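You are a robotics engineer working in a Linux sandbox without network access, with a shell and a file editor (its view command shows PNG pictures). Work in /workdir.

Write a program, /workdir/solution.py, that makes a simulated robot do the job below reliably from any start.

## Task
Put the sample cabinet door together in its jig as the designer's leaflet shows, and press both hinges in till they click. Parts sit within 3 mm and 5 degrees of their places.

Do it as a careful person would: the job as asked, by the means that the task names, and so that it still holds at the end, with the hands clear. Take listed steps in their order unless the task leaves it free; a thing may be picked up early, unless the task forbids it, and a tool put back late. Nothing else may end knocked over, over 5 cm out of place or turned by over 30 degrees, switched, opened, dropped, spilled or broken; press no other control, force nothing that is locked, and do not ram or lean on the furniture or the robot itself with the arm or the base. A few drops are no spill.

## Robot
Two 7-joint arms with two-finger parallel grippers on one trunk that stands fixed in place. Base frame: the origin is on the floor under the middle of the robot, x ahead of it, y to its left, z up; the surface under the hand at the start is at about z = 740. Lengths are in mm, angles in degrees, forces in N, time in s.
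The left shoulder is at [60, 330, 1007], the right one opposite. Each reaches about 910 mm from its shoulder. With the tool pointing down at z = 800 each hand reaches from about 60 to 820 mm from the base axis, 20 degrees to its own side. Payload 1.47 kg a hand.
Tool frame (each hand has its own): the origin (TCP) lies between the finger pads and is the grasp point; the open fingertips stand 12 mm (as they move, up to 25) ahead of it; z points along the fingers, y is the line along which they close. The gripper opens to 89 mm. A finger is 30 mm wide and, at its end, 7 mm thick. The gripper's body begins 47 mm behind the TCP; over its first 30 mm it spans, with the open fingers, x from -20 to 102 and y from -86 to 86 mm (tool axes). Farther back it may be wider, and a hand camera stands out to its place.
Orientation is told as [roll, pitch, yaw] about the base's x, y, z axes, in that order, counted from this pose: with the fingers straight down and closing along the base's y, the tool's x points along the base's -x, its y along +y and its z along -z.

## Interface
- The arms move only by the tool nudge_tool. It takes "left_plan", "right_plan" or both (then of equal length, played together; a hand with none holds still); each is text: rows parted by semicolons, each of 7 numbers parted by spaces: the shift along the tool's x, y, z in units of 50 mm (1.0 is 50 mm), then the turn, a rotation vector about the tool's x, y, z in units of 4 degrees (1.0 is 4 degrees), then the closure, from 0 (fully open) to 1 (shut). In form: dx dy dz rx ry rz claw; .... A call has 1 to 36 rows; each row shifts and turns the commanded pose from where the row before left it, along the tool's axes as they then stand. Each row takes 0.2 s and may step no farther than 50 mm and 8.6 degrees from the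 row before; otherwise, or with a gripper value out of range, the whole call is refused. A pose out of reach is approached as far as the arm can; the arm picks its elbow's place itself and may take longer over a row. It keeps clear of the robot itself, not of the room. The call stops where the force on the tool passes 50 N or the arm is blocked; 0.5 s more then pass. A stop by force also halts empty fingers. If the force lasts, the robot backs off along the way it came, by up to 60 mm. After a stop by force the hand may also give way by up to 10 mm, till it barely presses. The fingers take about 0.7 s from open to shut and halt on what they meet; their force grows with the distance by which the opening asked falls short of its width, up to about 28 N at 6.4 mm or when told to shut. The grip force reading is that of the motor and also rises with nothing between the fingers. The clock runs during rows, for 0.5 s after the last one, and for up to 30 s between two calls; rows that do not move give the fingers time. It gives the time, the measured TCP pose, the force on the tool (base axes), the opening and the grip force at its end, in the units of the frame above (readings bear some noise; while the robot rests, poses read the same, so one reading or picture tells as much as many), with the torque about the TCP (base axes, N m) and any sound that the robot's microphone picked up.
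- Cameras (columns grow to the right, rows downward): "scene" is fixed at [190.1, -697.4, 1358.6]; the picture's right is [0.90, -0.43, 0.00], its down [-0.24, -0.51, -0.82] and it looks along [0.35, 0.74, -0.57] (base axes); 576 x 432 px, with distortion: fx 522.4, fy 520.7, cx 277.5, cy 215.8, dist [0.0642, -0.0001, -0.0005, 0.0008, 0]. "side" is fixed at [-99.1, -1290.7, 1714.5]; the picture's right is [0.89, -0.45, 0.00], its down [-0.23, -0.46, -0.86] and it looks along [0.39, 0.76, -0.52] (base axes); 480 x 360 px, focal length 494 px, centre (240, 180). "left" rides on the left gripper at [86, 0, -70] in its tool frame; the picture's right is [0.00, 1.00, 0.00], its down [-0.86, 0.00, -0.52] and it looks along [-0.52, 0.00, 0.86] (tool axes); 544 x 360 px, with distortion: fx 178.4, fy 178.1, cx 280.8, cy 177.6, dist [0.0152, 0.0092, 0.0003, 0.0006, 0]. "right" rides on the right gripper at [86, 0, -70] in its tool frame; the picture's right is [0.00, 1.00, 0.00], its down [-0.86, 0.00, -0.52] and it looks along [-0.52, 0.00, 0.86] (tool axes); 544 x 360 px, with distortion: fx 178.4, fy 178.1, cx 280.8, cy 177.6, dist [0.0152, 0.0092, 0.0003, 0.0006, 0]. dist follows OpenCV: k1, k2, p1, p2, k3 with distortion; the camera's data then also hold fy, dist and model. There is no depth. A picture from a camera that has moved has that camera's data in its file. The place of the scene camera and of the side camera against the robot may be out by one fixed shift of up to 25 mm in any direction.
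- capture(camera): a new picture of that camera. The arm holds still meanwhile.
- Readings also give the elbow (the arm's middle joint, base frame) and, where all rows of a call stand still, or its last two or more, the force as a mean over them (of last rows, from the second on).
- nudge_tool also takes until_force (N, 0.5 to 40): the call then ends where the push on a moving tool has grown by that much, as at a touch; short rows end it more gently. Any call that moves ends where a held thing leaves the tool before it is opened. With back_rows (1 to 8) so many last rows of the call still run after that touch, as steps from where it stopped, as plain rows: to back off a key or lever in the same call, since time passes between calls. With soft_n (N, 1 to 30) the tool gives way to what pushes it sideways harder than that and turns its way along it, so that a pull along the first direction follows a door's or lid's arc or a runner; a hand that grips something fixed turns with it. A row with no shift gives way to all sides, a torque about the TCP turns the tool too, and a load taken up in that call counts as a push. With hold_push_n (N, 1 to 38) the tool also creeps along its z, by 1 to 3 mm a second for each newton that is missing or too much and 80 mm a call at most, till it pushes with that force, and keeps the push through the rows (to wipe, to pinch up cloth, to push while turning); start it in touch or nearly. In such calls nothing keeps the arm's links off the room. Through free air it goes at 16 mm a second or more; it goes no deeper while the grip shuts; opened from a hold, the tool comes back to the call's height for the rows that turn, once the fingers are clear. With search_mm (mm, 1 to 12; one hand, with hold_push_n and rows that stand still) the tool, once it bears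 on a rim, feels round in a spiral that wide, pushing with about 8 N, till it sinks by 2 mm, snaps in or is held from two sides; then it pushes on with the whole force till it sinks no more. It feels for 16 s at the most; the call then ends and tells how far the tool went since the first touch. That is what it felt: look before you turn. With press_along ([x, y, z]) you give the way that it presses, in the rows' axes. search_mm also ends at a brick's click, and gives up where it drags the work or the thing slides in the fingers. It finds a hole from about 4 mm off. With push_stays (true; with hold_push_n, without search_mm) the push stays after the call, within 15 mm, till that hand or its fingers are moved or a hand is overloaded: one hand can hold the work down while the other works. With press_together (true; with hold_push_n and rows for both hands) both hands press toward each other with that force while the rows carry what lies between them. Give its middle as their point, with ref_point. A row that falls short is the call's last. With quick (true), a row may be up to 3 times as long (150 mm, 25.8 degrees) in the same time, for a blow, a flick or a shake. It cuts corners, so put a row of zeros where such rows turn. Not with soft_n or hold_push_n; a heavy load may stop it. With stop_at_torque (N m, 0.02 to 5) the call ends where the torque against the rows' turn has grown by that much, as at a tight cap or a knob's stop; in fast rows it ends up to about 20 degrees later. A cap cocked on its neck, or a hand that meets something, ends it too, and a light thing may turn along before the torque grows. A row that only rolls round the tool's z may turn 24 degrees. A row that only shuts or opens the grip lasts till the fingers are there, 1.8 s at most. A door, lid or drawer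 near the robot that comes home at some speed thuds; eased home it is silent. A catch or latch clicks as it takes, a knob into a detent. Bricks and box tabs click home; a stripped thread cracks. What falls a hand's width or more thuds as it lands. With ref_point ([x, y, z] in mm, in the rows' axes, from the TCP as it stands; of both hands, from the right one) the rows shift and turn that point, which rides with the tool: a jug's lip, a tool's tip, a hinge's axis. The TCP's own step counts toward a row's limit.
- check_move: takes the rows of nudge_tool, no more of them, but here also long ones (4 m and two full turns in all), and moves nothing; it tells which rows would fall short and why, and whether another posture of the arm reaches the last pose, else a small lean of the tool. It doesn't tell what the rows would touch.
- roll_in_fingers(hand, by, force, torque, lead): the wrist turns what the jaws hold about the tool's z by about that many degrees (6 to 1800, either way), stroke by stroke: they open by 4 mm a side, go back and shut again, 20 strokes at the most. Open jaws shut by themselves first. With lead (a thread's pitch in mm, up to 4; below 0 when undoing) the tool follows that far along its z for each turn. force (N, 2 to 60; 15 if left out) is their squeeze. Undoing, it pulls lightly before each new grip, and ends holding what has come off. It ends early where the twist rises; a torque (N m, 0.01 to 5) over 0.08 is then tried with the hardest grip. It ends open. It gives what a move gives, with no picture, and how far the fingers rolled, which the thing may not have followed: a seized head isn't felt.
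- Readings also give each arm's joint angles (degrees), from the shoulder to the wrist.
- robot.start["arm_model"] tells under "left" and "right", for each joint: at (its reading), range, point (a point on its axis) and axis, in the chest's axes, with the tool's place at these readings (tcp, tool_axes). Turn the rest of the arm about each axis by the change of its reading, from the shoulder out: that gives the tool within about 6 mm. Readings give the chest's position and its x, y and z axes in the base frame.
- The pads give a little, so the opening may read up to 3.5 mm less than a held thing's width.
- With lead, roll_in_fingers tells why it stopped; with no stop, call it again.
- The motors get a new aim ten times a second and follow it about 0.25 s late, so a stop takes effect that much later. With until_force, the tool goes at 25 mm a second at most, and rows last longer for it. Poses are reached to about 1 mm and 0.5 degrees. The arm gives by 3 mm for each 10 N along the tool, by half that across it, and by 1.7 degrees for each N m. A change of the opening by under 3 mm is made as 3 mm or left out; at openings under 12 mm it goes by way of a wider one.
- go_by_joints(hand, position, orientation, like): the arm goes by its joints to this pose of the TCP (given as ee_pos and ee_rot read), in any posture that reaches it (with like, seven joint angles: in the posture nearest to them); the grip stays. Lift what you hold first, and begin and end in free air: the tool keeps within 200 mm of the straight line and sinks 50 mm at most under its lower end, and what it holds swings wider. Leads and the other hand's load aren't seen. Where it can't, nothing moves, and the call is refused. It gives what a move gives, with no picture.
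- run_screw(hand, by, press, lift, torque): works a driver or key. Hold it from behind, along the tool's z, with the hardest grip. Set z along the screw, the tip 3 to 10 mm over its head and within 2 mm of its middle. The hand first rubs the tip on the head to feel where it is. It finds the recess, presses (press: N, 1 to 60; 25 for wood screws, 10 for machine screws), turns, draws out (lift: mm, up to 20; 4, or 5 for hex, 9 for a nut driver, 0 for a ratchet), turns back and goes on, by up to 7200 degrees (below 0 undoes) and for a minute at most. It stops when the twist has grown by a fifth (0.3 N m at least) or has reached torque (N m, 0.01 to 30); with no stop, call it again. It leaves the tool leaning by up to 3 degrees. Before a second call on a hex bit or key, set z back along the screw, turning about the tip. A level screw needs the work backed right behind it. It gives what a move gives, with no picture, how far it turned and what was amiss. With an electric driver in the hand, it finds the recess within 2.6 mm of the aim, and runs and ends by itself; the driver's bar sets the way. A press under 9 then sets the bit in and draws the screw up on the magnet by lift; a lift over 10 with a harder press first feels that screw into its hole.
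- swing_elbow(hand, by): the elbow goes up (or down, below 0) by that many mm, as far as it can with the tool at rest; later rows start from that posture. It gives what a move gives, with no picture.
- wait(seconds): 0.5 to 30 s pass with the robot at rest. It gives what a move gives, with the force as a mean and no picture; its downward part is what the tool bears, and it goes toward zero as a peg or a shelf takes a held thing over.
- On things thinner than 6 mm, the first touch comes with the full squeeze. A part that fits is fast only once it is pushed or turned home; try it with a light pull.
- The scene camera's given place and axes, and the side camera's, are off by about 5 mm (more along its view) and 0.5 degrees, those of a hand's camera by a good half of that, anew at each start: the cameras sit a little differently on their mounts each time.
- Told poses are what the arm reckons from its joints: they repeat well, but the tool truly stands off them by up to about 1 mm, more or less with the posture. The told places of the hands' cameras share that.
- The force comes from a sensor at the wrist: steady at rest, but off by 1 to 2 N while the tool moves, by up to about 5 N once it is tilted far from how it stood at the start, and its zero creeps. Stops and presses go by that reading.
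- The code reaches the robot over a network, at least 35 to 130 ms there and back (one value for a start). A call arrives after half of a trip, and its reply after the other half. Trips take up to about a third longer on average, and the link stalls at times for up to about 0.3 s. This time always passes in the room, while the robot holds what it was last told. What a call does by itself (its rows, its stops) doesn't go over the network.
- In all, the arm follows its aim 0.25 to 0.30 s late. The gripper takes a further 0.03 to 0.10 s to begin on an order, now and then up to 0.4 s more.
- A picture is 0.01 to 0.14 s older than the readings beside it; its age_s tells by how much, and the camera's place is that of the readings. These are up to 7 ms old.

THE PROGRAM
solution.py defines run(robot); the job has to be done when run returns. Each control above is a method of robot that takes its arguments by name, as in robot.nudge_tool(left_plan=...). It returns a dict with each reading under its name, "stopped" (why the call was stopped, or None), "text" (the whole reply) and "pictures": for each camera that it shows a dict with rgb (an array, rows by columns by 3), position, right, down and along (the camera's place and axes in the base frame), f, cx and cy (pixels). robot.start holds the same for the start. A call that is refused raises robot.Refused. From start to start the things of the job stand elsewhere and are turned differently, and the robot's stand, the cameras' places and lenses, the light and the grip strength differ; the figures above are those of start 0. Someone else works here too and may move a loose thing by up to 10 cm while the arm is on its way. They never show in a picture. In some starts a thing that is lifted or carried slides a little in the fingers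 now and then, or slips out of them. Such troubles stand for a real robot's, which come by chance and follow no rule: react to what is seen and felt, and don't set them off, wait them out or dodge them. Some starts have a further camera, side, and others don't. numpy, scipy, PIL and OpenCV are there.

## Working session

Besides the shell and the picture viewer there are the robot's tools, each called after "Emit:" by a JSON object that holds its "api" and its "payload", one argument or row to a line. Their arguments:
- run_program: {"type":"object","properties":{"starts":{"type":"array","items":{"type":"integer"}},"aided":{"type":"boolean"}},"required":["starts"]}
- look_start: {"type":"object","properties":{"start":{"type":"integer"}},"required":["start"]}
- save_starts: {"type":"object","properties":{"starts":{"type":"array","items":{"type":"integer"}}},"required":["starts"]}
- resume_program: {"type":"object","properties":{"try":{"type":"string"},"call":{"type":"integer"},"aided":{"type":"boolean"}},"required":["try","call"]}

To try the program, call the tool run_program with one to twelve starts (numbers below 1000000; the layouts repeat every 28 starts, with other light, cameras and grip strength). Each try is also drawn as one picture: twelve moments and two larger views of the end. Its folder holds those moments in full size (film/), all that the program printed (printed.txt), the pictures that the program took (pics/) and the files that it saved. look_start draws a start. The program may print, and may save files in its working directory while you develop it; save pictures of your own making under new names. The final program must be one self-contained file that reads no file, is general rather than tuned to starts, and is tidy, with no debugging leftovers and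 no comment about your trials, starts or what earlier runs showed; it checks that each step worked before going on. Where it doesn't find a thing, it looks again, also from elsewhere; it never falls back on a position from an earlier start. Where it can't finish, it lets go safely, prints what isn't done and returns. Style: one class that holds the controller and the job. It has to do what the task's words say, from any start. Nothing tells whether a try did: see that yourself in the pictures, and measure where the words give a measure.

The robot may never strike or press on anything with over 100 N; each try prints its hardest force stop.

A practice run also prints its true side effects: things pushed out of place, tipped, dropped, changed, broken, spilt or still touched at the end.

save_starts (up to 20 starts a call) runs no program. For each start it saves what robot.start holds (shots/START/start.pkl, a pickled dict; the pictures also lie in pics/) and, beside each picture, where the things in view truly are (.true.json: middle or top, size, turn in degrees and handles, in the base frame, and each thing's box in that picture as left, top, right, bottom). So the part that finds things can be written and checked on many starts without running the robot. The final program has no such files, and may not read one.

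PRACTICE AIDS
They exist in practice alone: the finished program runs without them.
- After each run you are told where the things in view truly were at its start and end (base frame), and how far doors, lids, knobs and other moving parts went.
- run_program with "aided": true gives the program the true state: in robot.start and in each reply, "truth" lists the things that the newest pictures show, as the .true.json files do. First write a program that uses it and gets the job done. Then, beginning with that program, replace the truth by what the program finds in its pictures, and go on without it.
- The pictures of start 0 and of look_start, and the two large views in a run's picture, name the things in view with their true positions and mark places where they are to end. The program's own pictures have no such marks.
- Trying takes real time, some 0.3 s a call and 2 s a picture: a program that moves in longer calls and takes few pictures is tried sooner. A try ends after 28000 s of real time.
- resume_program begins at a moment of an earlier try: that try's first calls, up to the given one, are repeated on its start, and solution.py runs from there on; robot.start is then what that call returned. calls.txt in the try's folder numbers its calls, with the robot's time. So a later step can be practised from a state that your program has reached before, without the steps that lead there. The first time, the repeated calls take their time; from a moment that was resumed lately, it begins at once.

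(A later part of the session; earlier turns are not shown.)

```bash
cd /workdir && ls -la . src dev && cat build.sh && wc -l src/*.py && cat src/a_const.py src/b_geom.py
```

```text
.:
total 172
drwxr-xr-x 10 agent agent  4096 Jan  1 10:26 .
drwxr-xr-x 22 root  root   4096 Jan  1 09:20 ..
drwxr-xr-x  2 agent agent  4096 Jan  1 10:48 __pycache__
-rwxr-xr-x  1 agent agent   188 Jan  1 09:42 build.sh
drwxr-xr-x  2 agent agent  4096 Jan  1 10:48 dev
-rw-r--r--  1 agent agent  4264 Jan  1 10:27 dv.py
-rw-r--r--  1 agent agent  1638 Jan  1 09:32 geo.py
-rw-r--r--  1 agent agent  1266 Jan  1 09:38 meas.py
-rw-r--r--  1 agent agent   777 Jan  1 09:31 mont.py
drwxr-xr-x  2 agent agent  4096 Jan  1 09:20 pics
drwxr-xr-x 40 agent agent  4096 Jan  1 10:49 runs
drwxr-xr-x 30 agent agent  4096 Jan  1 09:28 shots
-rw-r--r--  1 agent agent 88405 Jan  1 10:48 solution.py
drwxr-xr-x  2 agent agent  4096 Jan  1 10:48 src
drwxr-xr-x  3 agent agent  4096 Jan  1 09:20 start0
-rw-r--r--  1 agent agent  1218 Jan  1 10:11 t1.py
-rw-r--r--  1 agent agent  1049 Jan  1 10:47 t2.py
-rw-r--r--  1 agent agent  2431 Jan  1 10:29 t3.py
-rw-r--r--  1 agent agent   241 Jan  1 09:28 truth.py
drwxr-xr-x  2 agent agent  4096 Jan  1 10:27 v

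dev:
total 44
drwxr-xr-x  2 agent agent 4096 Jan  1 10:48 .
drwxr-xr-x 10 agent agent 4096 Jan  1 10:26 ..
-rw-r--r--  1 agent agent 1613 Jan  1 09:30 base0.py
-rw-r--r--  1 agent agent 1599 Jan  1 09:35 ex2.py
-rw-r--r--  1 agent agent 2361 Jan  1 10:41 ex3.py
-rw-r--r--  1 agent agent 1171 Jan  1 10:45 ex4.py
-rw-r--r--  1 agent agent 1958 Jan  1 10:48 ex5.py
-rw-r--r--  1 agent agent 1533 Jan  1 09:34 kin0.py
-rw-r--r--  1 agent agent 3556 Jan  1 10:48 log.py
-rw-r--r--  1 agent agent 1026 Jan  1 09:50 survey0.py
-rw-r--r--  1 agent agent  282 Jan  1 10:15 survey1.py

src:
total 116
drwxr-xr-x  2 agent agent  4096 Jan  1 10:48 .
drwxr-xr-x 10 agent agent  4096 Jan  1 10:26 ..
-rw-r--r--  1 agent agent   606 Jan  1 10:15 a_const.py
-rw-r--r--  1 agent agent  6054 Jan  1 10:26 b_geom.py
-rw-r--r--  1 agent agent  6836 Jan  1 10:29 c_arm.py
-rw-r--r--  1 agent agent  9217 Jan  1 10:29 d_vision.py
-rw-r--r--  1 agent agent  4762 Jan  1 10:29 e_shapes.py
-rw-r--r--  1 agent agent 17534 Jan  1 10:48 f_find.py
-rw-r--r--  1 agent agent  3084 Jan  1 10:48 g_grips.py
-rw-r--r--  1 agent agent  1533 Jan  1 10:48 h_seats.py
-rw-r--r--  1 agent agent 14239 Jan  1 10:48 m_control.py
-rw-r--r--  1 agent agent  8682 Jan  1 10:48 n_plan.py
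-rw-r--r--  1 agent agent  3463 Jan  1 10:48 o_handle.py
-rw-r--r--  1 agent agent  6881 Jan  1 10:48 p_job.py
#!/bin/bash
# usage: build.sh [devtail.py ...]
cd /workdir; cat src/*.py > solution.py
for f in "$@"; do cat $f >> solution.py; done
python3 -m py_compile solution.py && wc -l solution.py
   17 src/a_const.py
  152 src/b_geom.py
  137 src/c_arm.py
  177 src/d_vision.py
   85 src/e_shapes.py
  346 src/f_find.py
   59 src/g_grips.py
   26 src/h_seats.py
  272 src/m_control.py
  142 src/n_plan.py
   57 src/o_handle.py
  129 src/p_job.py
 1599 total
"""Assembles the sample cabinet door in its jig and presses both hinges in.

Lengths are in mm. A pose is a 4x4 matrix. A box is a pose whose axes are scaled to its half
sizes, so a pose times a stack of boxes moves them. The jig's frame has its origin on the board
under the middle of the knob stile, x away from the robot and y toward the knob.
"""
import itertools
from types import SimpleNamespace

import cv2
import numpy as np
from scipy.sparse.csgraph import dijkstra
from scipy.spatial.transform import Rotation

HANDS = ("left", "right")
X, Y, Z = np.eye(3)
TOOL_DOWN = np.diag([-1.0, 1.0, -1.0])


# ------------------------------------------------------------------------------------ geometry

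def pose(position=(0, 0, 0), rotation=None):
    result = np.eye(4)
    result[:3, 3] = position
    if rotation is not None:
        result[:3, :3] = rotation
    return result


def shift(x=0.0, y=0.0, z=0.0):
    return pose((x, y, z))


def turn(axis, degrees):
    return pose(rotation=Rotation.from_rotvec(np.multiply(axis, degrees), degrees=True).as_matrix())


def inverse(frame):
    return np.linalg.inv(frame)


def apply(frame, points):
    """Points moved by one pose, or by each of a stack of poses."""
    points = np.asarray(points, float)
    origin = frame[..., :3, 3] if points.ndim == 1 else frame[..., None, :3, 3]
    return points @ np.swapaxes(frame[..., :3, :3], -1, -2) + origin


def unit(vector):
    vector = np.asarray(vector, float)
    return vector / np.linalg.norm(vector, axis=-1, keepdims=True).clip(1e-9)


def twisted(frame, twist):
    """The pose shifted along, and turned (radians) about, its own axes."""
    return frame @ pose(twist[:3], Rotation.from_rotvec(twist[3:]).as_matrix())


def twist_between(start, end):
    step = inverse(start) @ end
    return np.r_[step[:3, 3], Rotation.from_matrix(step[:3, :3]).as_rotvec()]


def apart(first, second):
    """Distance and angle (degrees) between two poses."""
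    twist = twist_between(first, second)
    return np.linalg.norm(twist[:3]), np.degrees(np.linalg.norm(twist[3:]))


def box(x, y, z):
    """A box from its ranges along the axes; a single number is a range either side of zero."""
    spans = np.array([(-span, span) if np.isscalar(span) else span for span in (x, y, z)], float)
    return pose(spans.mean(1), np.diag(np.abs(spans[:, 1] - spans[:, 0]) / 2))


def box_parts(boxes):
    half = np.linalg.norm(boxes[..., :3, :3], axis=-2)
    return boxes[..., :3, 3], boxes[..., :3, :3] / half[..., None, :], half


def box_skin(boxes, spacing):
    """Points that cover the faces of the boxes."""
    points = []
    for solid in boxes:
        half = box_parts(solid)[2]
        ticks = [np.linspace(-1, 1, int(np.ceil(2 * h / spacing)) + 1) for h in half]
        grid = np.stack(np.meshgrid(*ticks), -1).reshape(-1, 3)
        points.append(apply(solid, grid[np.abs(grid).max(1) == 1]))
    return np.concatenate(points)


def box_distance(points, boxes, limit):
    """Each point's signed distance to the nearest box, told no farther than the limit."""
    flat = np.ascontiguousarray(points.reshape(-1, 3).T, np.float32)
    nearest = np.full(flat.shape[1], limit, np.float32)
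    low, high = flat.min(1), flat.max(1)
    for centre, axes, half in zip(*box_parts(boxes)):
        extent = np.abs(axes) @ half + limit
        if (centre - extent > high).any() or (centre + extent < low).any():
            continue
        near = np.flatnonzero(flat[2] < np.float32(centre[2] + extent[2]))
        for axis in (1, 0):
            near = near[np.abs(flat[axis, near] - np.float32(centre[axis])) < extent[axis]]
        over = np.abs(axes.T @ (flat[:, near] - centre[:, None])) - half[:, None]
        distance = np.linalg.norm(over.clip(0), axis=0) + over.max(0, initial=-np.inf).clip(max=0)
        nearest[near] = np.minimum(nearest[near], distance)
    return nearest.reshape(points.shape[:-1])


def box_gaps(movers, sweeps, boxes, limit=12.0):
    """How far each mover stays from the boxes at least, while it is shifted by its sweep."""
    sweeps = np.broadcast_to(sweeps, movers.shape[:-2] + (3,)).reshape(-1, 3) / 2
    flat = movers.reshape(-1, 4, 4)
    middles = flat[:, :3, 3] + sweeps
    edges = np.concatenate([np.swapaxes(flat[:, :3, :3], 1, 2), sweeps[:, None]], 1)
    extents = np.abs(edges).sum(1) + limit
    gaps = np.full(len(flat), limit)
    first, second = np.triu_indices(7, 1)
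    for solid in boxes:
        offsets = middles - solid[:3, 3]
        near = np.flatnonzero((np.abs(offsets) < extents + np.abs(solid[:3, :3]).sum(1)).all(1) & (gaps > 0))
        if len(near):
            both = np.concatenate([edges[near], np.tile(solid[:3, :3].T, (len(near), 1, 1))], 1)
            normals = unit(np.cross(both[:, first], both[:, second]))
            apartness = (np.abs(normals @ offsets[near, :, None])[..., 0]
                         - np.abs(normals @ np.swapaxes(both, 1, 2)).sum(2))
            gaps[near] = np.minimum(gaps[near], apartness.max(1))
    return gaps.reshape(movers.shape[:-2])


def shrunk(boxes, by):
    _, axes, half = box_parts(boxes)
    result = boxes.copy()
    result[..., :3, :3] = axes * (half - by).clip(0.5)[..., None, :]
    return result


def hidden(eye, points, boxes, grow=0.0):
    """Which points the boxes hide from the eye."""
    if not len(boxes) or not len(points):
        return np.zeros(len(points), bool)
    centre, axes, half = box_parts(boxes)
    start = np.einsum("bi,bij->bj", eye - centre, axes)[:, :, None]
    way = np.swapaxes(axes, 1, 2) @ (points - eye).T
    way[np.abs(way) < 1e-9] = 1e-9
    middle, spread = -start / way, (half + grow)[:, :, None] / np.abs(way)
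    enter, leave = (middle - spread).max(1), (middle + spread).min(1)
    return ((enter < leave) & (enter < 1) & (enter > 0)).any(0)


def box_edges(solid, top_only=False):
    corners = np.array(list(itertools.product((-1, 1), repeat=3)))
    pairs = [(a, b) for a, b in itertools.combinations(corners, 2)
             if (a != b).sum() == 1 and (not top_only or a[2] == b[2] == 1)]
    return apply(solid, np.reshape(pairs, (-1, 3))).reshape(-1, 2, 3)


def edge_samples(edges, spacing):
    """Points along the edges, clear of their ends, with the edges' directions."""
    points, tangents = [], []
    for start, end in edges:
        count = max(1, round(np.linalg.norm(end - start) / spacing))
        points.append(start + ((np.arange(count) + 1) / (count + 1))[:, None] * (end - start))
        tangents.append(np.tile(unit(end - start), (count, 1)))
    return np.concatenate(points), np.concatenate(tangents)


def other_hand(hand):
    return HANDS[1 - HANDS.index(hand)]
```

```bash
cd /workdir && cat src/c_arm.py src/d_vision.py src/e_shapes.py
```

```text
# ------------------------------------------------------------------------------------- the arms

# Balls that fill the links of the upright right arm: joints before the link, middle from the
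# shoulder, radius. The left arm is its mirror image.
LINK_BALLS = np.array([
    (0, 0, 0, -200, 62), (0, 0, 0, -100, 55), (1, 0, 0, 0, 58), (2, 0, 70, 0, 52),
    (2, 0, 70, 90, 50), (2, 0, 10, 140, 52), (3, 0, 0, 200, 52), (3, 45, 55, 250, 48),
    (3, 52, 55, 293, 48), (4, 52, -10, 293, 48), (4, 52, -78, 293, 46), (4, 15, -78, 345, 44),
    (4, -25, -70, 400, 46), (4, -25, 0, 415, 50), (5, -25, 0, 490, 47), (5, -25, -45, 545, 40),
    (5, -25, -58, 590, 36), (5, -25, -55, 635, 42), (6, -25, 5, 635, 46), (6, -65, 0, 635, 46),
    (6, -101, 0, 625, 47), (6, -101, 0, 680, 44), (7, -101, 0, 720, 48)], float)
JOINT_WEIGHTS = np.array([1.5, 1.5, 1.2, 1.2, 0.7, 0.7, 0.3])
ARM_REACH = 649.0
WRIST_LENGTH, WRIST_OFFSET = 247.0, 76.0
FULL_OPENING = 88.8
CAMERA_MOUNT = pose((86.2, 0, -69.9), Rotation.from_euler("ZX", (90, -31.14), degrees=True).as_matrix())


def fingertip(opening):
    """How far the fingertips stand ahead of the TCP."""
    return np.sqrt(55.0 ** 2 - (opening / 2 - 9) ** 2) - 29.9


def gripper_boxes(opening):
    """The gripper in its tool frame: the two pads first, the camera last."""
    gap, tip = opening / 2, fingertip(opening)
    fingers = [((-15, 15), (gap, gap + 7), (tip - 38, tip)),
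               ((-12, 12), (gap + 5, gap + 9.5), (tip - 38, tip - 9)),
               ((-15, 15), (gap - 1, gap + 21), (tip - 62, tip - 36)),
               ((-9, 9), (gap + 10, gap + 40), (-90, tip - 50))]
    solids = [box(x, np.multiply(side, y), z) for x, y, z in fingers for side in (-1, 1)]
    return np.array(solids + [
        box(21, 50, (-80, -47)), box(31, 50, (-115, -80)), box(38, 48, (-150, -115)),
        box((-59, -30), 16, (-135, -87)), box((30, 85), 7, (-140, -85)),
        CAMERA_MOUNT @ box(14, 13, (-28, 0))])


def arm_model(told, chest, mirrored):
    axes = unit(told["axis"])
    cross = np.swapaxes(np.cross(axes[:, None], np.eye(3)), 1, 2)
    left, _, right = np.linalg.svd(np.transpose(told["tool_axes"]))
    arm = SimpleNamespace(
        at=np.array(told["at"]), range=np.array(told["range"]), axes=axes, cross=cross,
        points=np.add(told["point"], chest), tool=pose(np.add(told["tcp"], chest), left @ right),
        sign=-1.0 if mirrored else 1.0, ball_links=LINK_BALLS[:, 0].astype(int))
    upright = link_frames(arm, np.zeros((1, 7)))[0, arm.ball_links]
    middles = arm.points[0] + LINK_BALLS[:, 1:4] * (1, arm.sign, 1)
    arm.balls = np.einsum("bij,bj->bi", inverse(upright), np.c_[middles, np.ones(len(middles))])
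    return arm


def link_frames(arm, joints):
    """For each posture, how the base and each of the seven links has moved from the told one."""
    angles = np.radians(joints - arm.at)[..., None, None]
    rotations = (np.eye(3) + np.sin(angles) * arm.cross
                 + (1 - np.cos(angles)) * (arm.cross @ arm.cross))
    frames = np.tile(np.eye(4), (len(joints), 8, 1, 1))
    frames[:, 1:, :3, :3] = rotations
    frames[:, 1:, :3, 3] = arm.points - np.einsum("njab,jb->nja", rotations, arm.points)
    for link in range(2, 8):
        frames[:, link] = frames[:, link - 1] @ frames[:, link]
    return frames


def tool_poses(arm, joints):
    return link_frames(arm, joints)[:, 7] @ arm.tool


def link_balls(arm, joints):
    frames = link_frames(arm, joints)[:, arm.ball_links, :3]
    return np.einsum("nbij,bj->nbi", frames, arm.balls)


def tool_and_jacobian(arm, joints):
    """The tool's poses and their Jacobians, with 300 mm counted as one radian."""
    frames = link_frames(arm, joints)
    tool = frames[:, 7] @ arm.tool
    axes = np.einsum("njab,jb->nja", frames[:, :7, :3, :3], arm.axes)
    points = np.einsum("njab,jb->nja", frames[:, :7, :3, :3], arm.points) + frames[:, :7, :3, 3]
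    linear = np.cross(axes, tool[:, None, :3, 3] - points) / 300
    return tool, np.swapaxes(np.concatenate([linear, axes], 2), 1, 2)


def solve_joints(arm, targets, seeds, rounds=45):
    """Damped least squares from each seed to its target: the postures, and which arrived."""
    joints = np.array(seeds, float)
    arrived = np.zeros(len(joints), bool)
    for _ in range(rounds):
        busy = np.flatnonzero(~arrived)
        if not len(busy):
            break
        tool, jacobian = tool_and_jacobian(arm, joints[busy])
        goal = targets[busy]
        error = np.c_[(goal[:, :3, 3] - tool[:, :3, 3]) / 300, Rotation.from_matrix(
            goal[:, :3, :3] @ np.swapaxes(tool[:, :3, :3], 1, 2)).as_rotvec()]
        arrived[busy] = np.linalg.norm(error, axis=1) < 1e-3
        transposed = np.swapaxes(jacobian, 1, 2)
        step = (transposed @ np.linalg.solve(jacobian @ transposed + 1e-3 * np.eye(6),
                                             error[..., None]))[..., 0]
        step *= np.minimum(1, 0.4 / np.abs(step).max(1, keepdims=True).clip(1e-9))
        joints[busy] = np.clip(joints[busy] + np.degrees(step),
                               arm.range[:, 0] + 6, arm.range[:, 1] - 6)
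    return joints, arrived


def within_reach(arm, targets):
    """A quick test: whether the wrist could lie within the arm's length of the shoulder."""
    along = targets[:, :3, 2]
    offset = targets[:, :3, 3] - WRIST_LENGTH * along - arm.points[0]
    ahead = np.einsum("ni,ni->n", offset, along)
    aside = np.linalg.norm(offset - ahead[:, None] * along, axis=1)
    return np.hypot(ahead, aside - WRIST_OFFSET) < ARM_REACH - 4


def posture_seeds(arm, targets):
    """Elbow-up postures to start from, several for each target."""
    wrist = targets[:, :3, 3] - WRIST_LENGTH * targets[:, :3, 2] - arm.points[0]
    heading = arm.sign * np.degrees(np.arctan2(wrist[:, 1], wrist[:, 0]))
    shapes = np.array([(-0.7 * elbow, 25, elbow, 100, roll, bend, 0) for elbow in (0, -35, 35)
                       for roll, bend in ((0, 60), (0, -35), (105, 70), (-105, 70))], float)
    seeds = np.tile(shapes, (len(targets), 1, 1))
    seeds[..., 0] += heading[:, None]
    tools = tool_poses(arm, seeds.reshape(-1, 7)).reshape(len(targets), -1, 4, 4)
    left = np.swapaxes(tools[..., :3, :3], -1, -2) @ targets[:, None, :3, :3]
    roll = np.arctan2(left[..., 1, 0] - left[..., 0, 1], left[..., 0, 0] + left[..., 1, 1])
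    seeds[..., 6] = np.clip(arm.sign * np.degrees(roll), -160, 160)
    return seeds


def posture_cost(arm, joints):
    """Small for postures far from the joints' ends and from singularities, elbow up."""
    spare = np.minimum(joints - arm.range[:, 0], arm.range[:, 1] - joints)
    weakest = np.linalg.svd(tool_and_jacobian(arm, joints)[1], compute_uv=False)[:, -1]
    return ((((28 - spare).clip(0) / 12) ** 2).sum(1) + ((0.2 - weakest).clip(0) / 0.08) ** 2
            + (joints[:, 2] / 50) ** 2)


# --------------------------------------------------------------------------------------- seeing

# The outline of one open finger as its hand's camera sees it, in the tool's frame.
FINGER_OUTLINE = np.array([
    ((-14.1, 44.4, -20), (-14.1, 44.4, 7)), ((-11, 44.4, 9.8), (11, 44.4, 9.8)),
    ((14, 47.4, 11.2), (14, 50.9, 11.2)), ((15, 52.1, 2), (15, 52.1, 9)),
    ((12, 55.2, -22), (12, 55.2, -2))])


def make_view(picture, hand, tool, mount, opening):
    """A hand camera's picture, with the boxes of the gripper that stands in it."""
    image = np.asarray(picture["rgb"], np.float32)
    return SimpleNamespace(
        hand=hand, image=image * np.float32(200 / np.percentile(image.max(2), 97)),
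        tool=tool, camera=tool @ mount, gripper=tool @ gripper_boxes(opening)[:-2],
        focal=np.array([picture["f"], picture.get("fy", picture["f"])]),
        centre=np.array([picture["cx"], picture["cy"]]),
        distortion=np.array(picture.get("dist", np.zeros(5)), float))


def project(view, points):
    """The pixels of points; those behind or far beside the camera fall outside the picture."""
    local = (points - view.camera[:3, 3]) @ view.camera[:3, :3]
    depth = local[..., 2].clip(1e-3)
    x, y = (local[..., 0] / depth).clip(-3, 3), (local[..., 1] / depth).clip(-3, 3)
    k1, k2, p1, p2, k3 = view.distortion
    square = x * x + y * y
    radial = 1 + square * (k1 + square * (k2 + square * k3))
    return view.centre + view.focal * np.stack([
        x * radial + 2 * p1 * x * y + p2 * (square + 2 * x * x),
        y * radial + 2 * p2 * x * y + p1 * (square + 2 * y * y)], -1)


def undistort(view, pixels):
    """Pixels as points on the plane one unit ahead of the camera."""
    matrix = np.array([(view.focal[0], 0, view.centre[0]), (0, view.focal[1], view.centre[1]), Z])
    pixels = np.asarray(pixels, float).reshape(-1, 1, 2)
    return cv2.undistortPoints(pixels, matrix, view.distortion).reshape(-1, 2)


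def rays(view, pixels):
    flat = undistort(view, pixels)
    return unit(np.c_[flat, np.ones(len(flat))] @ view.camera[:3, :3].T)


def colours(view, pixels):
    grid = np.asarray(pixels, np.float32).reshape(len(pixels), -1, 2)
    values = cv2.remap(view.image, grid, None, cv2.INTER_CUBIC, borderMode=cv2.BORDER_REPLICATE)
    return values.reshape(pixels.shape[:-1] + (3,))


def visible(view, points, solids):
    """Which points the picture shows, with the solids and the gripper in the way."""
    pixels = project(view, points)
    seen = ((pixels > 3) & (pixels < np.array(view.image.shape[1::-1]) - 4)).all(1)
    eye = view.camera[:3, 3]
    seen[seen] = ~hidden(eye, points[seen], view.gripper, grow=1.0)
    seen[seen] = ~hidden(eye, points[seen], solids, grow=-0.25)
    return seen


def edge_matches(view, points, tangents, reach):
    """Searches the picture across each model edge, up to reach pixels either way.

    Gives the pixels that each point moves across its edge per mm along the base's axes, and the
    offsets and weights of the three strongest edges found there.
    """
    pixels = project(view, points[:, None] + np.r_[np.zeros((1, 3)), np.eye(3) * 0.1])
    slopes = (pixels[:, 1:] - pixels[:, :1]) / 0.1
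    along = unit(np.einsum("ni,nij->nj", tangents, slopes))
    across = along[:, ::-1] * (1, -1)
    steps = np.arange(-reach - 1.5, reach + 1.51, 0.5)
    strips = colours(view, pixels[:, 0, None, None] + steps[:, None] * across[:, None, None]
                     + np.array([-1.5, 0, 1.5])[:, None, None] * along[:, None, None])
    profile = strips.mean(1)
    rise = (profile[:, 4:] + profile[:, 3:-1] - profile[:, 1:-3] - profile[:, :-4]) / 3
    slant = np.linalg.norm(strips[:, 2, 2:-2] - strips[:, 0, 2:-2], axis=-1) / 3
    strength = np.linalg.norm(rise, axis=-1)
    before, middle, after = strength[:, :-2], strength[:, 1:-1], strength[:, 2:]
    peaks = np.where((middle > before) & (middle >= after), middle - 1.5 * slant[:, 1:-1], 0)
    offsets = steps[3:-3] + 0.25 * (before - after) / np.minimum(before - 2 * middle + after, -1e-6)
    best = np.argsort(-peaks, axis=1)[:, :3]
    peaks = (np.take_along_axis(peaks, best, 1) - 2).clip(0)
    offsets = np.where(peaks > 0, np.take_along_axis(offsets, best, 1), 99)
    return np.einsum("nij,nj->ni", slopes, across), offsets, peaks / (peaks + 10)


def twist_slopes(frame, points, slopes):
    """How the edge offsets change with a twist of the frame that carries the points."""
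    moment = np.cross(points - frame[:3, 3], slopes)
    return np.c_[slopes @ frame[:3, :3], moment @ frame[:3, :3]]


def robust_step(design, offsets, weights, spread, prior_step, prior_sigma):
    """The change that lays most model edges on picture edges, narrowing in from the spread."""
    step = np.zeros(design.shape[1])
    for sigma in spread * np.array([1, 1, 0.7, 0.5, 0.5]):
        misses = offsets - (design @ step)[:, None]
        belief = weights * np.exp(-0.5 * (misses / sigma) ** 2)
        belief *= weights / (belief.sum(1, keepdims=True) + 0.1) / (1 + sigma ** 2)
        information = design.T @ (design * belief.sum(1)[:, None]) + np.diag(prior_sigma ** -2.0)
        pull = design.T @ (belief * misses).sum(1) + (prior_step - step) / prior_sigma ** 2
        step += np.linalg.solve(information, pull)
    return step


def shape_matches(view, shape, frame, solids, reach):
    """The shape's edge points that the view shows, and their matches in it."""
    points, tangents = shape.outline(apply(inverse(frame), view.camera[:3, 3]))
    points, tangents = apply(frame, points), tangents @ frame[:3, :3].T
    seen = visible(view, points, np.concatenate([solids, frame @ shape.screens]))
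    if seen.sum() < 3:
        return np.zeros((0, 3)), np.zeros((0, 3)), np.zeros((0, 3)), np.zeros((0, 3))
    return (points[seen], *edge_matches(view, points[seen], tangents[seen], reach))


def fit_pose(views, shape, frame, solids, slack=(20, 20), reaches=(8, 4, 2, 2)):
    """Lays the shape on the pictures' edges. Slack is how far (mm, degrees) it may be off."""
    start = frame
    sigma = np.r_[np.broadcast_to(slack[0], 3), np.radians(np.broadcast_to(slack[1], 3))]
    for reach in reaches:
        matches = [shape_matches(view, shape, frame, solids, reach) for view in views]
        points, slopes, offsets, weights = map(np.concatenate, zip(*matches))
        frame = twisted(frame, robust_step(twist_slopes(frame, points, slopes), offsets, weights,
                                           reach / 2, twist_between(frame, start), sigma))
    return frame


def support(views, shape, frame, solids, tolerance=1.0):
    """The share of the shape's visible edge points that lie on edges, and their number."""
    matches = [shape_matches(view, shape, frame, solids, 2) for view in views]
    _, _, offsets, weights = map(np.concatenate, zip(*matches))
    hits = ((np.abs(offsets) < tolerance) * (2 * weights).clip(0, 1)).max(1, initial=0)
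    return hits.sum() / max(len(hits), 20), len(hits)


def calibrate(views, shape, frame, solids):
    """Fits a fixed shape together with the way each hand's camera sits on its mount.

    The shape settles how the cameras are turned, the open fingers how they are shifted.
    """
    mounts, start = dict.fromkeys(HANDS, CAMERA_MOUNT), frame
    fingers, directions = edge_samples(np.r_[FINGER_OUTLINE, FINGER_OUTLINE * (1, -1, 1)], 3)
    sigma = np.r_[[20, 20, 2], np.radians([0.1, 0.1, 3]), np.tile([3] * 3 + [0.005] * 3, 2)]
    for stage, reach in enumerate((8, 6, 4, 6, 4, 3, 2, 2)):
        rows = []
        for view in views:
            view.camera = view.tool @ mounts[view.hand]
            matches = [(1, *shape_matches(view, shape, frame, solids, reach))]
            if stage > 2:
                points = apply(view.tool, fingers)
                matches.append((0, points, *edge_matches(
                    view, points, directions @ view.tool[:3, :3].T, reach)))
            for on_shape, points, slopes, offsets, weights in matches:
                mount = -twist_slopes(view.camera, points, slopes)
                rows.append((np.hstack([on_shape * twist_slopes(frame, points, slopes)]
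                                       + [mount * (hand == view.hand) for hand in HANDS]),
                             offsets, weights))
        back = [twist_between(frame, start)] + [
            twist_between(mounts[hand], CAMERA_MOUNT) for hand in HANDS]
        step = robust_step(*map(np.concatenate, zip(*rows)), reach / 2, np.concatenate(back), sigma)
        frame = twisted(frame, step[:6])
        for hand, twist in zip(HANDS, step[6:].reshape(2, 6)):
            mounts[hand] = twisted(mounts[hand], twist)
    for view in views:
        view.camera = view.tool @ mounts[view.hand]
    return frame, mounts


def plan_view(view, frame, x_range, y_range, step):
    """The picture laid on the frame's xy plane, rows along x, and where it covers that plane."""
    x, y = np.meshgrid(np.arange(*x_range, step), np.arange(*y_range, step), indexing="ij")
    points = apply(frame, np.stack([x, y, np.zeros(x.shape)], -1).reshape(-1, 3))
    image = colours(view, project(view, points).reshape(x.shape + (2,)))
    return image, visible(view, points, NO_BOXES).reshape(x.shape)


# -------------------------------------------------------------------------------------- the kit

def make_shape(solids, edges, spacing, **details):
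    """A thing's boxes, the main one first, and the points on its edges that pictures show."""
    samples = edge_samples(np.concatenate(edges), spacing)
    return SimpleNamespace(**{"solids": np.array(solids), "screens": np.array(solids),
                              "outline": lambda eye: samples, **details})


def ring(radius, corners=16):
    angles = np.linspace(0, 2 * np.pi, corners + 1)
    points = radius / np.cos(np.pi / corners) * np.c_[np.cos(angles), np.sin(angles), 0 * angles]
    return np.stack([points[:-1], points[1:]], 1)


NO_BOXES = np.zeros((0, 4, 4))
TABLE_HEIGHT, BOARD_THICKNESS, STILE_HEIGHT = 740.0, 9.0, 45.0
BOARD = box((-170, 190), 390, (-BOARD_THICKNESS, 0))
JIG_BLOCKS = np.array(
    [shift(x, y) @ box(14.5, 20, (0, 24)) for x in (-25.5, 25.5) for y in (-120, 80)]
    + [shift(0, y) @ box(30, 5.5, (0, 16)) for y in (-206.5, 206.5)]
    + [shift(x, -272) @ box(16, 25, (0, 20)) for x in (-105, -5, 95)]
    + [shift(x, -352) @ box(14, 14, (0, 8)) for x in (-80, 0)])
RACK_PLACES = np.array([shift(x, 310, 20) for x in range(-130, 141, 54)])
RACKS = np.array([place @ box((4.4 * side, 13 * side), 40, (-20, -8))
                  for place in RACK_PLACES for side in (-1, 1)])
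KNOB = box((-41, -11), (135, 165), (7, 37))
KNOB_STILE_BODY = box(11, 200, (0, STILE_HEIGHT))
KNOB_STILE = make_shape([KNOB_STILE_BODY], [
    box_edges(KNOB_STILE_BODY, True), box_edges(box(4.5, 191.5, (0, STILE_HEIGHT)), True)], 5)
JIG = make_shape([KNOB_STILE_BODY, KNOB, *JIG_BLOCKS], [
    box_edges(solid, True) for solid in (KNOB_STILE_BODY, BOARD, *JIG_BLOCKS)], 6)
ROOM = np.array([
    BOARD, box((-247, 450), 500, (-700, -BOARD_THICKNESS)), box(1500, (505, 700), 1500),
    box((455, 700), 1500, 1500), box((-135, 700), (-1200, -508), (-700, 170)),
    box((-40, 700), (-1200, -570), (170, 300))])
TRUNK = np.array([box((-200, 175), 460, (600, 742)), box((-120, -10), 50, (742, 1800))])
LEAFLET_SHEET = turn(Y, 31) @ box((0, 4), 210, (0, 310))
LEAFLET = make_shape([LEAFLET_SHEET, box((100, 190), 210, (0, 160))], [
    apply(LEAFLET_SHEET, [(-1, -1, 1), (-1, -1, -1), (-1, -1, -1), (-1, 1, -1), (-1, 1, -1),
                          (-1, 1, 1)]).reshape(-1, 2, 3)], 8, screens=NO_BOXES)

# A part's own frame is the jig's frame moved to the part's middle, as the part sits in the door.
RAIL_PITCH, RAIL_LENGTH, TENON_LENGTH, GROOVE_DEPTH = 177.5, 107.0, 18.0, 7.0
RAIL_BODY = box(11, 22.5, RAIL_LENGTH / 2)
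TENONS = np.array([shift(z=end * 62.5) @ box(4, 13.5, TENON_LENGTH / 2) for end in (-1, 1)])
TENON_EDGES = np.array(
    [((x, y, end * 55), (x, y, end * 69)) for x in (-4, 4) for y in (-13.5, 13.5) for end in (-1, 1)]
    + [((x, -11, end * 71.5), (x, 11, end * 71.5)) for x in (-1.5, 1.5) for end in (-1, 1)])
RAIL = make_shape([RAIL_BODY, *TENONS], [box_edges(RAIL_BODY), TENON_EDGES], 5, name="rail",
                  symmetries=[np.eye(4), turn(Y, 180)],
                  screens=np.array([RAIL_BODY, *(TENONS @ box(1, 1, 0.72))]))
SLAT_BODY = box(4, 73, 20)
SLAT = make_shape([SLAT_BODY], [box_edges(SLAT_BODY)], 4, name="slat", symmetries=[np.eye(4), turn(Z, 180)])
STILE_BODY = box(11, 200, STILE_HEIGHT / 2)
HOLE_PLACES = np.array([(0, y, STILE_HEIGHT / 2) for y in (-130, 130)])
HOLE_EDGES = np.concatenate([ring(7.0) + place for place in HOLE_PLACES])
HOLES = make_shape([STILE_BODY], [HOLE_EDGES], 3)
STILE = make_shape([STILE_BODY], [box_edges(STILE_BODY), HOLE_EDGES], 6, name="hinge stile",
                   symmetries=[np.eye(4), turn(Z, 180)])
HINGE_RADIUS, HINGE_LENGTH = 7.0, 32.0


def hinge_outline(eye):
    """The rim of the barrel as seen from the eye: its two sides and the arcs at its ends."""
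    facing = np.arctan2(eye[1], eye[0])
    side = np.arccos(HINGE_RADIUS / max(np.hypot(*eye[:2]), HINGE_RADIUS))
    points, tangents = [], []
    for angle in (facing - side, facing + side):
        for z in np.arange(-13, 14, 2.0):
            points.append((HINGE_RADIUS * np.cos(angle), HINGE_RADIUS * np.sin(angle), z))
            tangents.append(Z)
    for z in (-15.0, 15.0):
        away = np.pi * (np.sign(z) * eye[2] > 15)
        for angle in facing + away + np.linspace(-1, 1, 7):
            points.append((HINGE_RADIUS * np.cos(angle), HINGE_RADIUS * np.sin(angle), z))
            tangents.append((-np.sin(angle), np.cos(angle), 0))
    return np.array(points), np.array(tangents)


HINGE = SimpleNamespace(name="hinge", screens=NO_BOXES, outline=hinge_outline,
                        symmetries=[turn(Z, spin) for spin in range(0, 360, 30)],
                        solids=box(HINGE_RADIUS, HINGE_RADIUS, HINGE_LENGTH / 2)[None])
```

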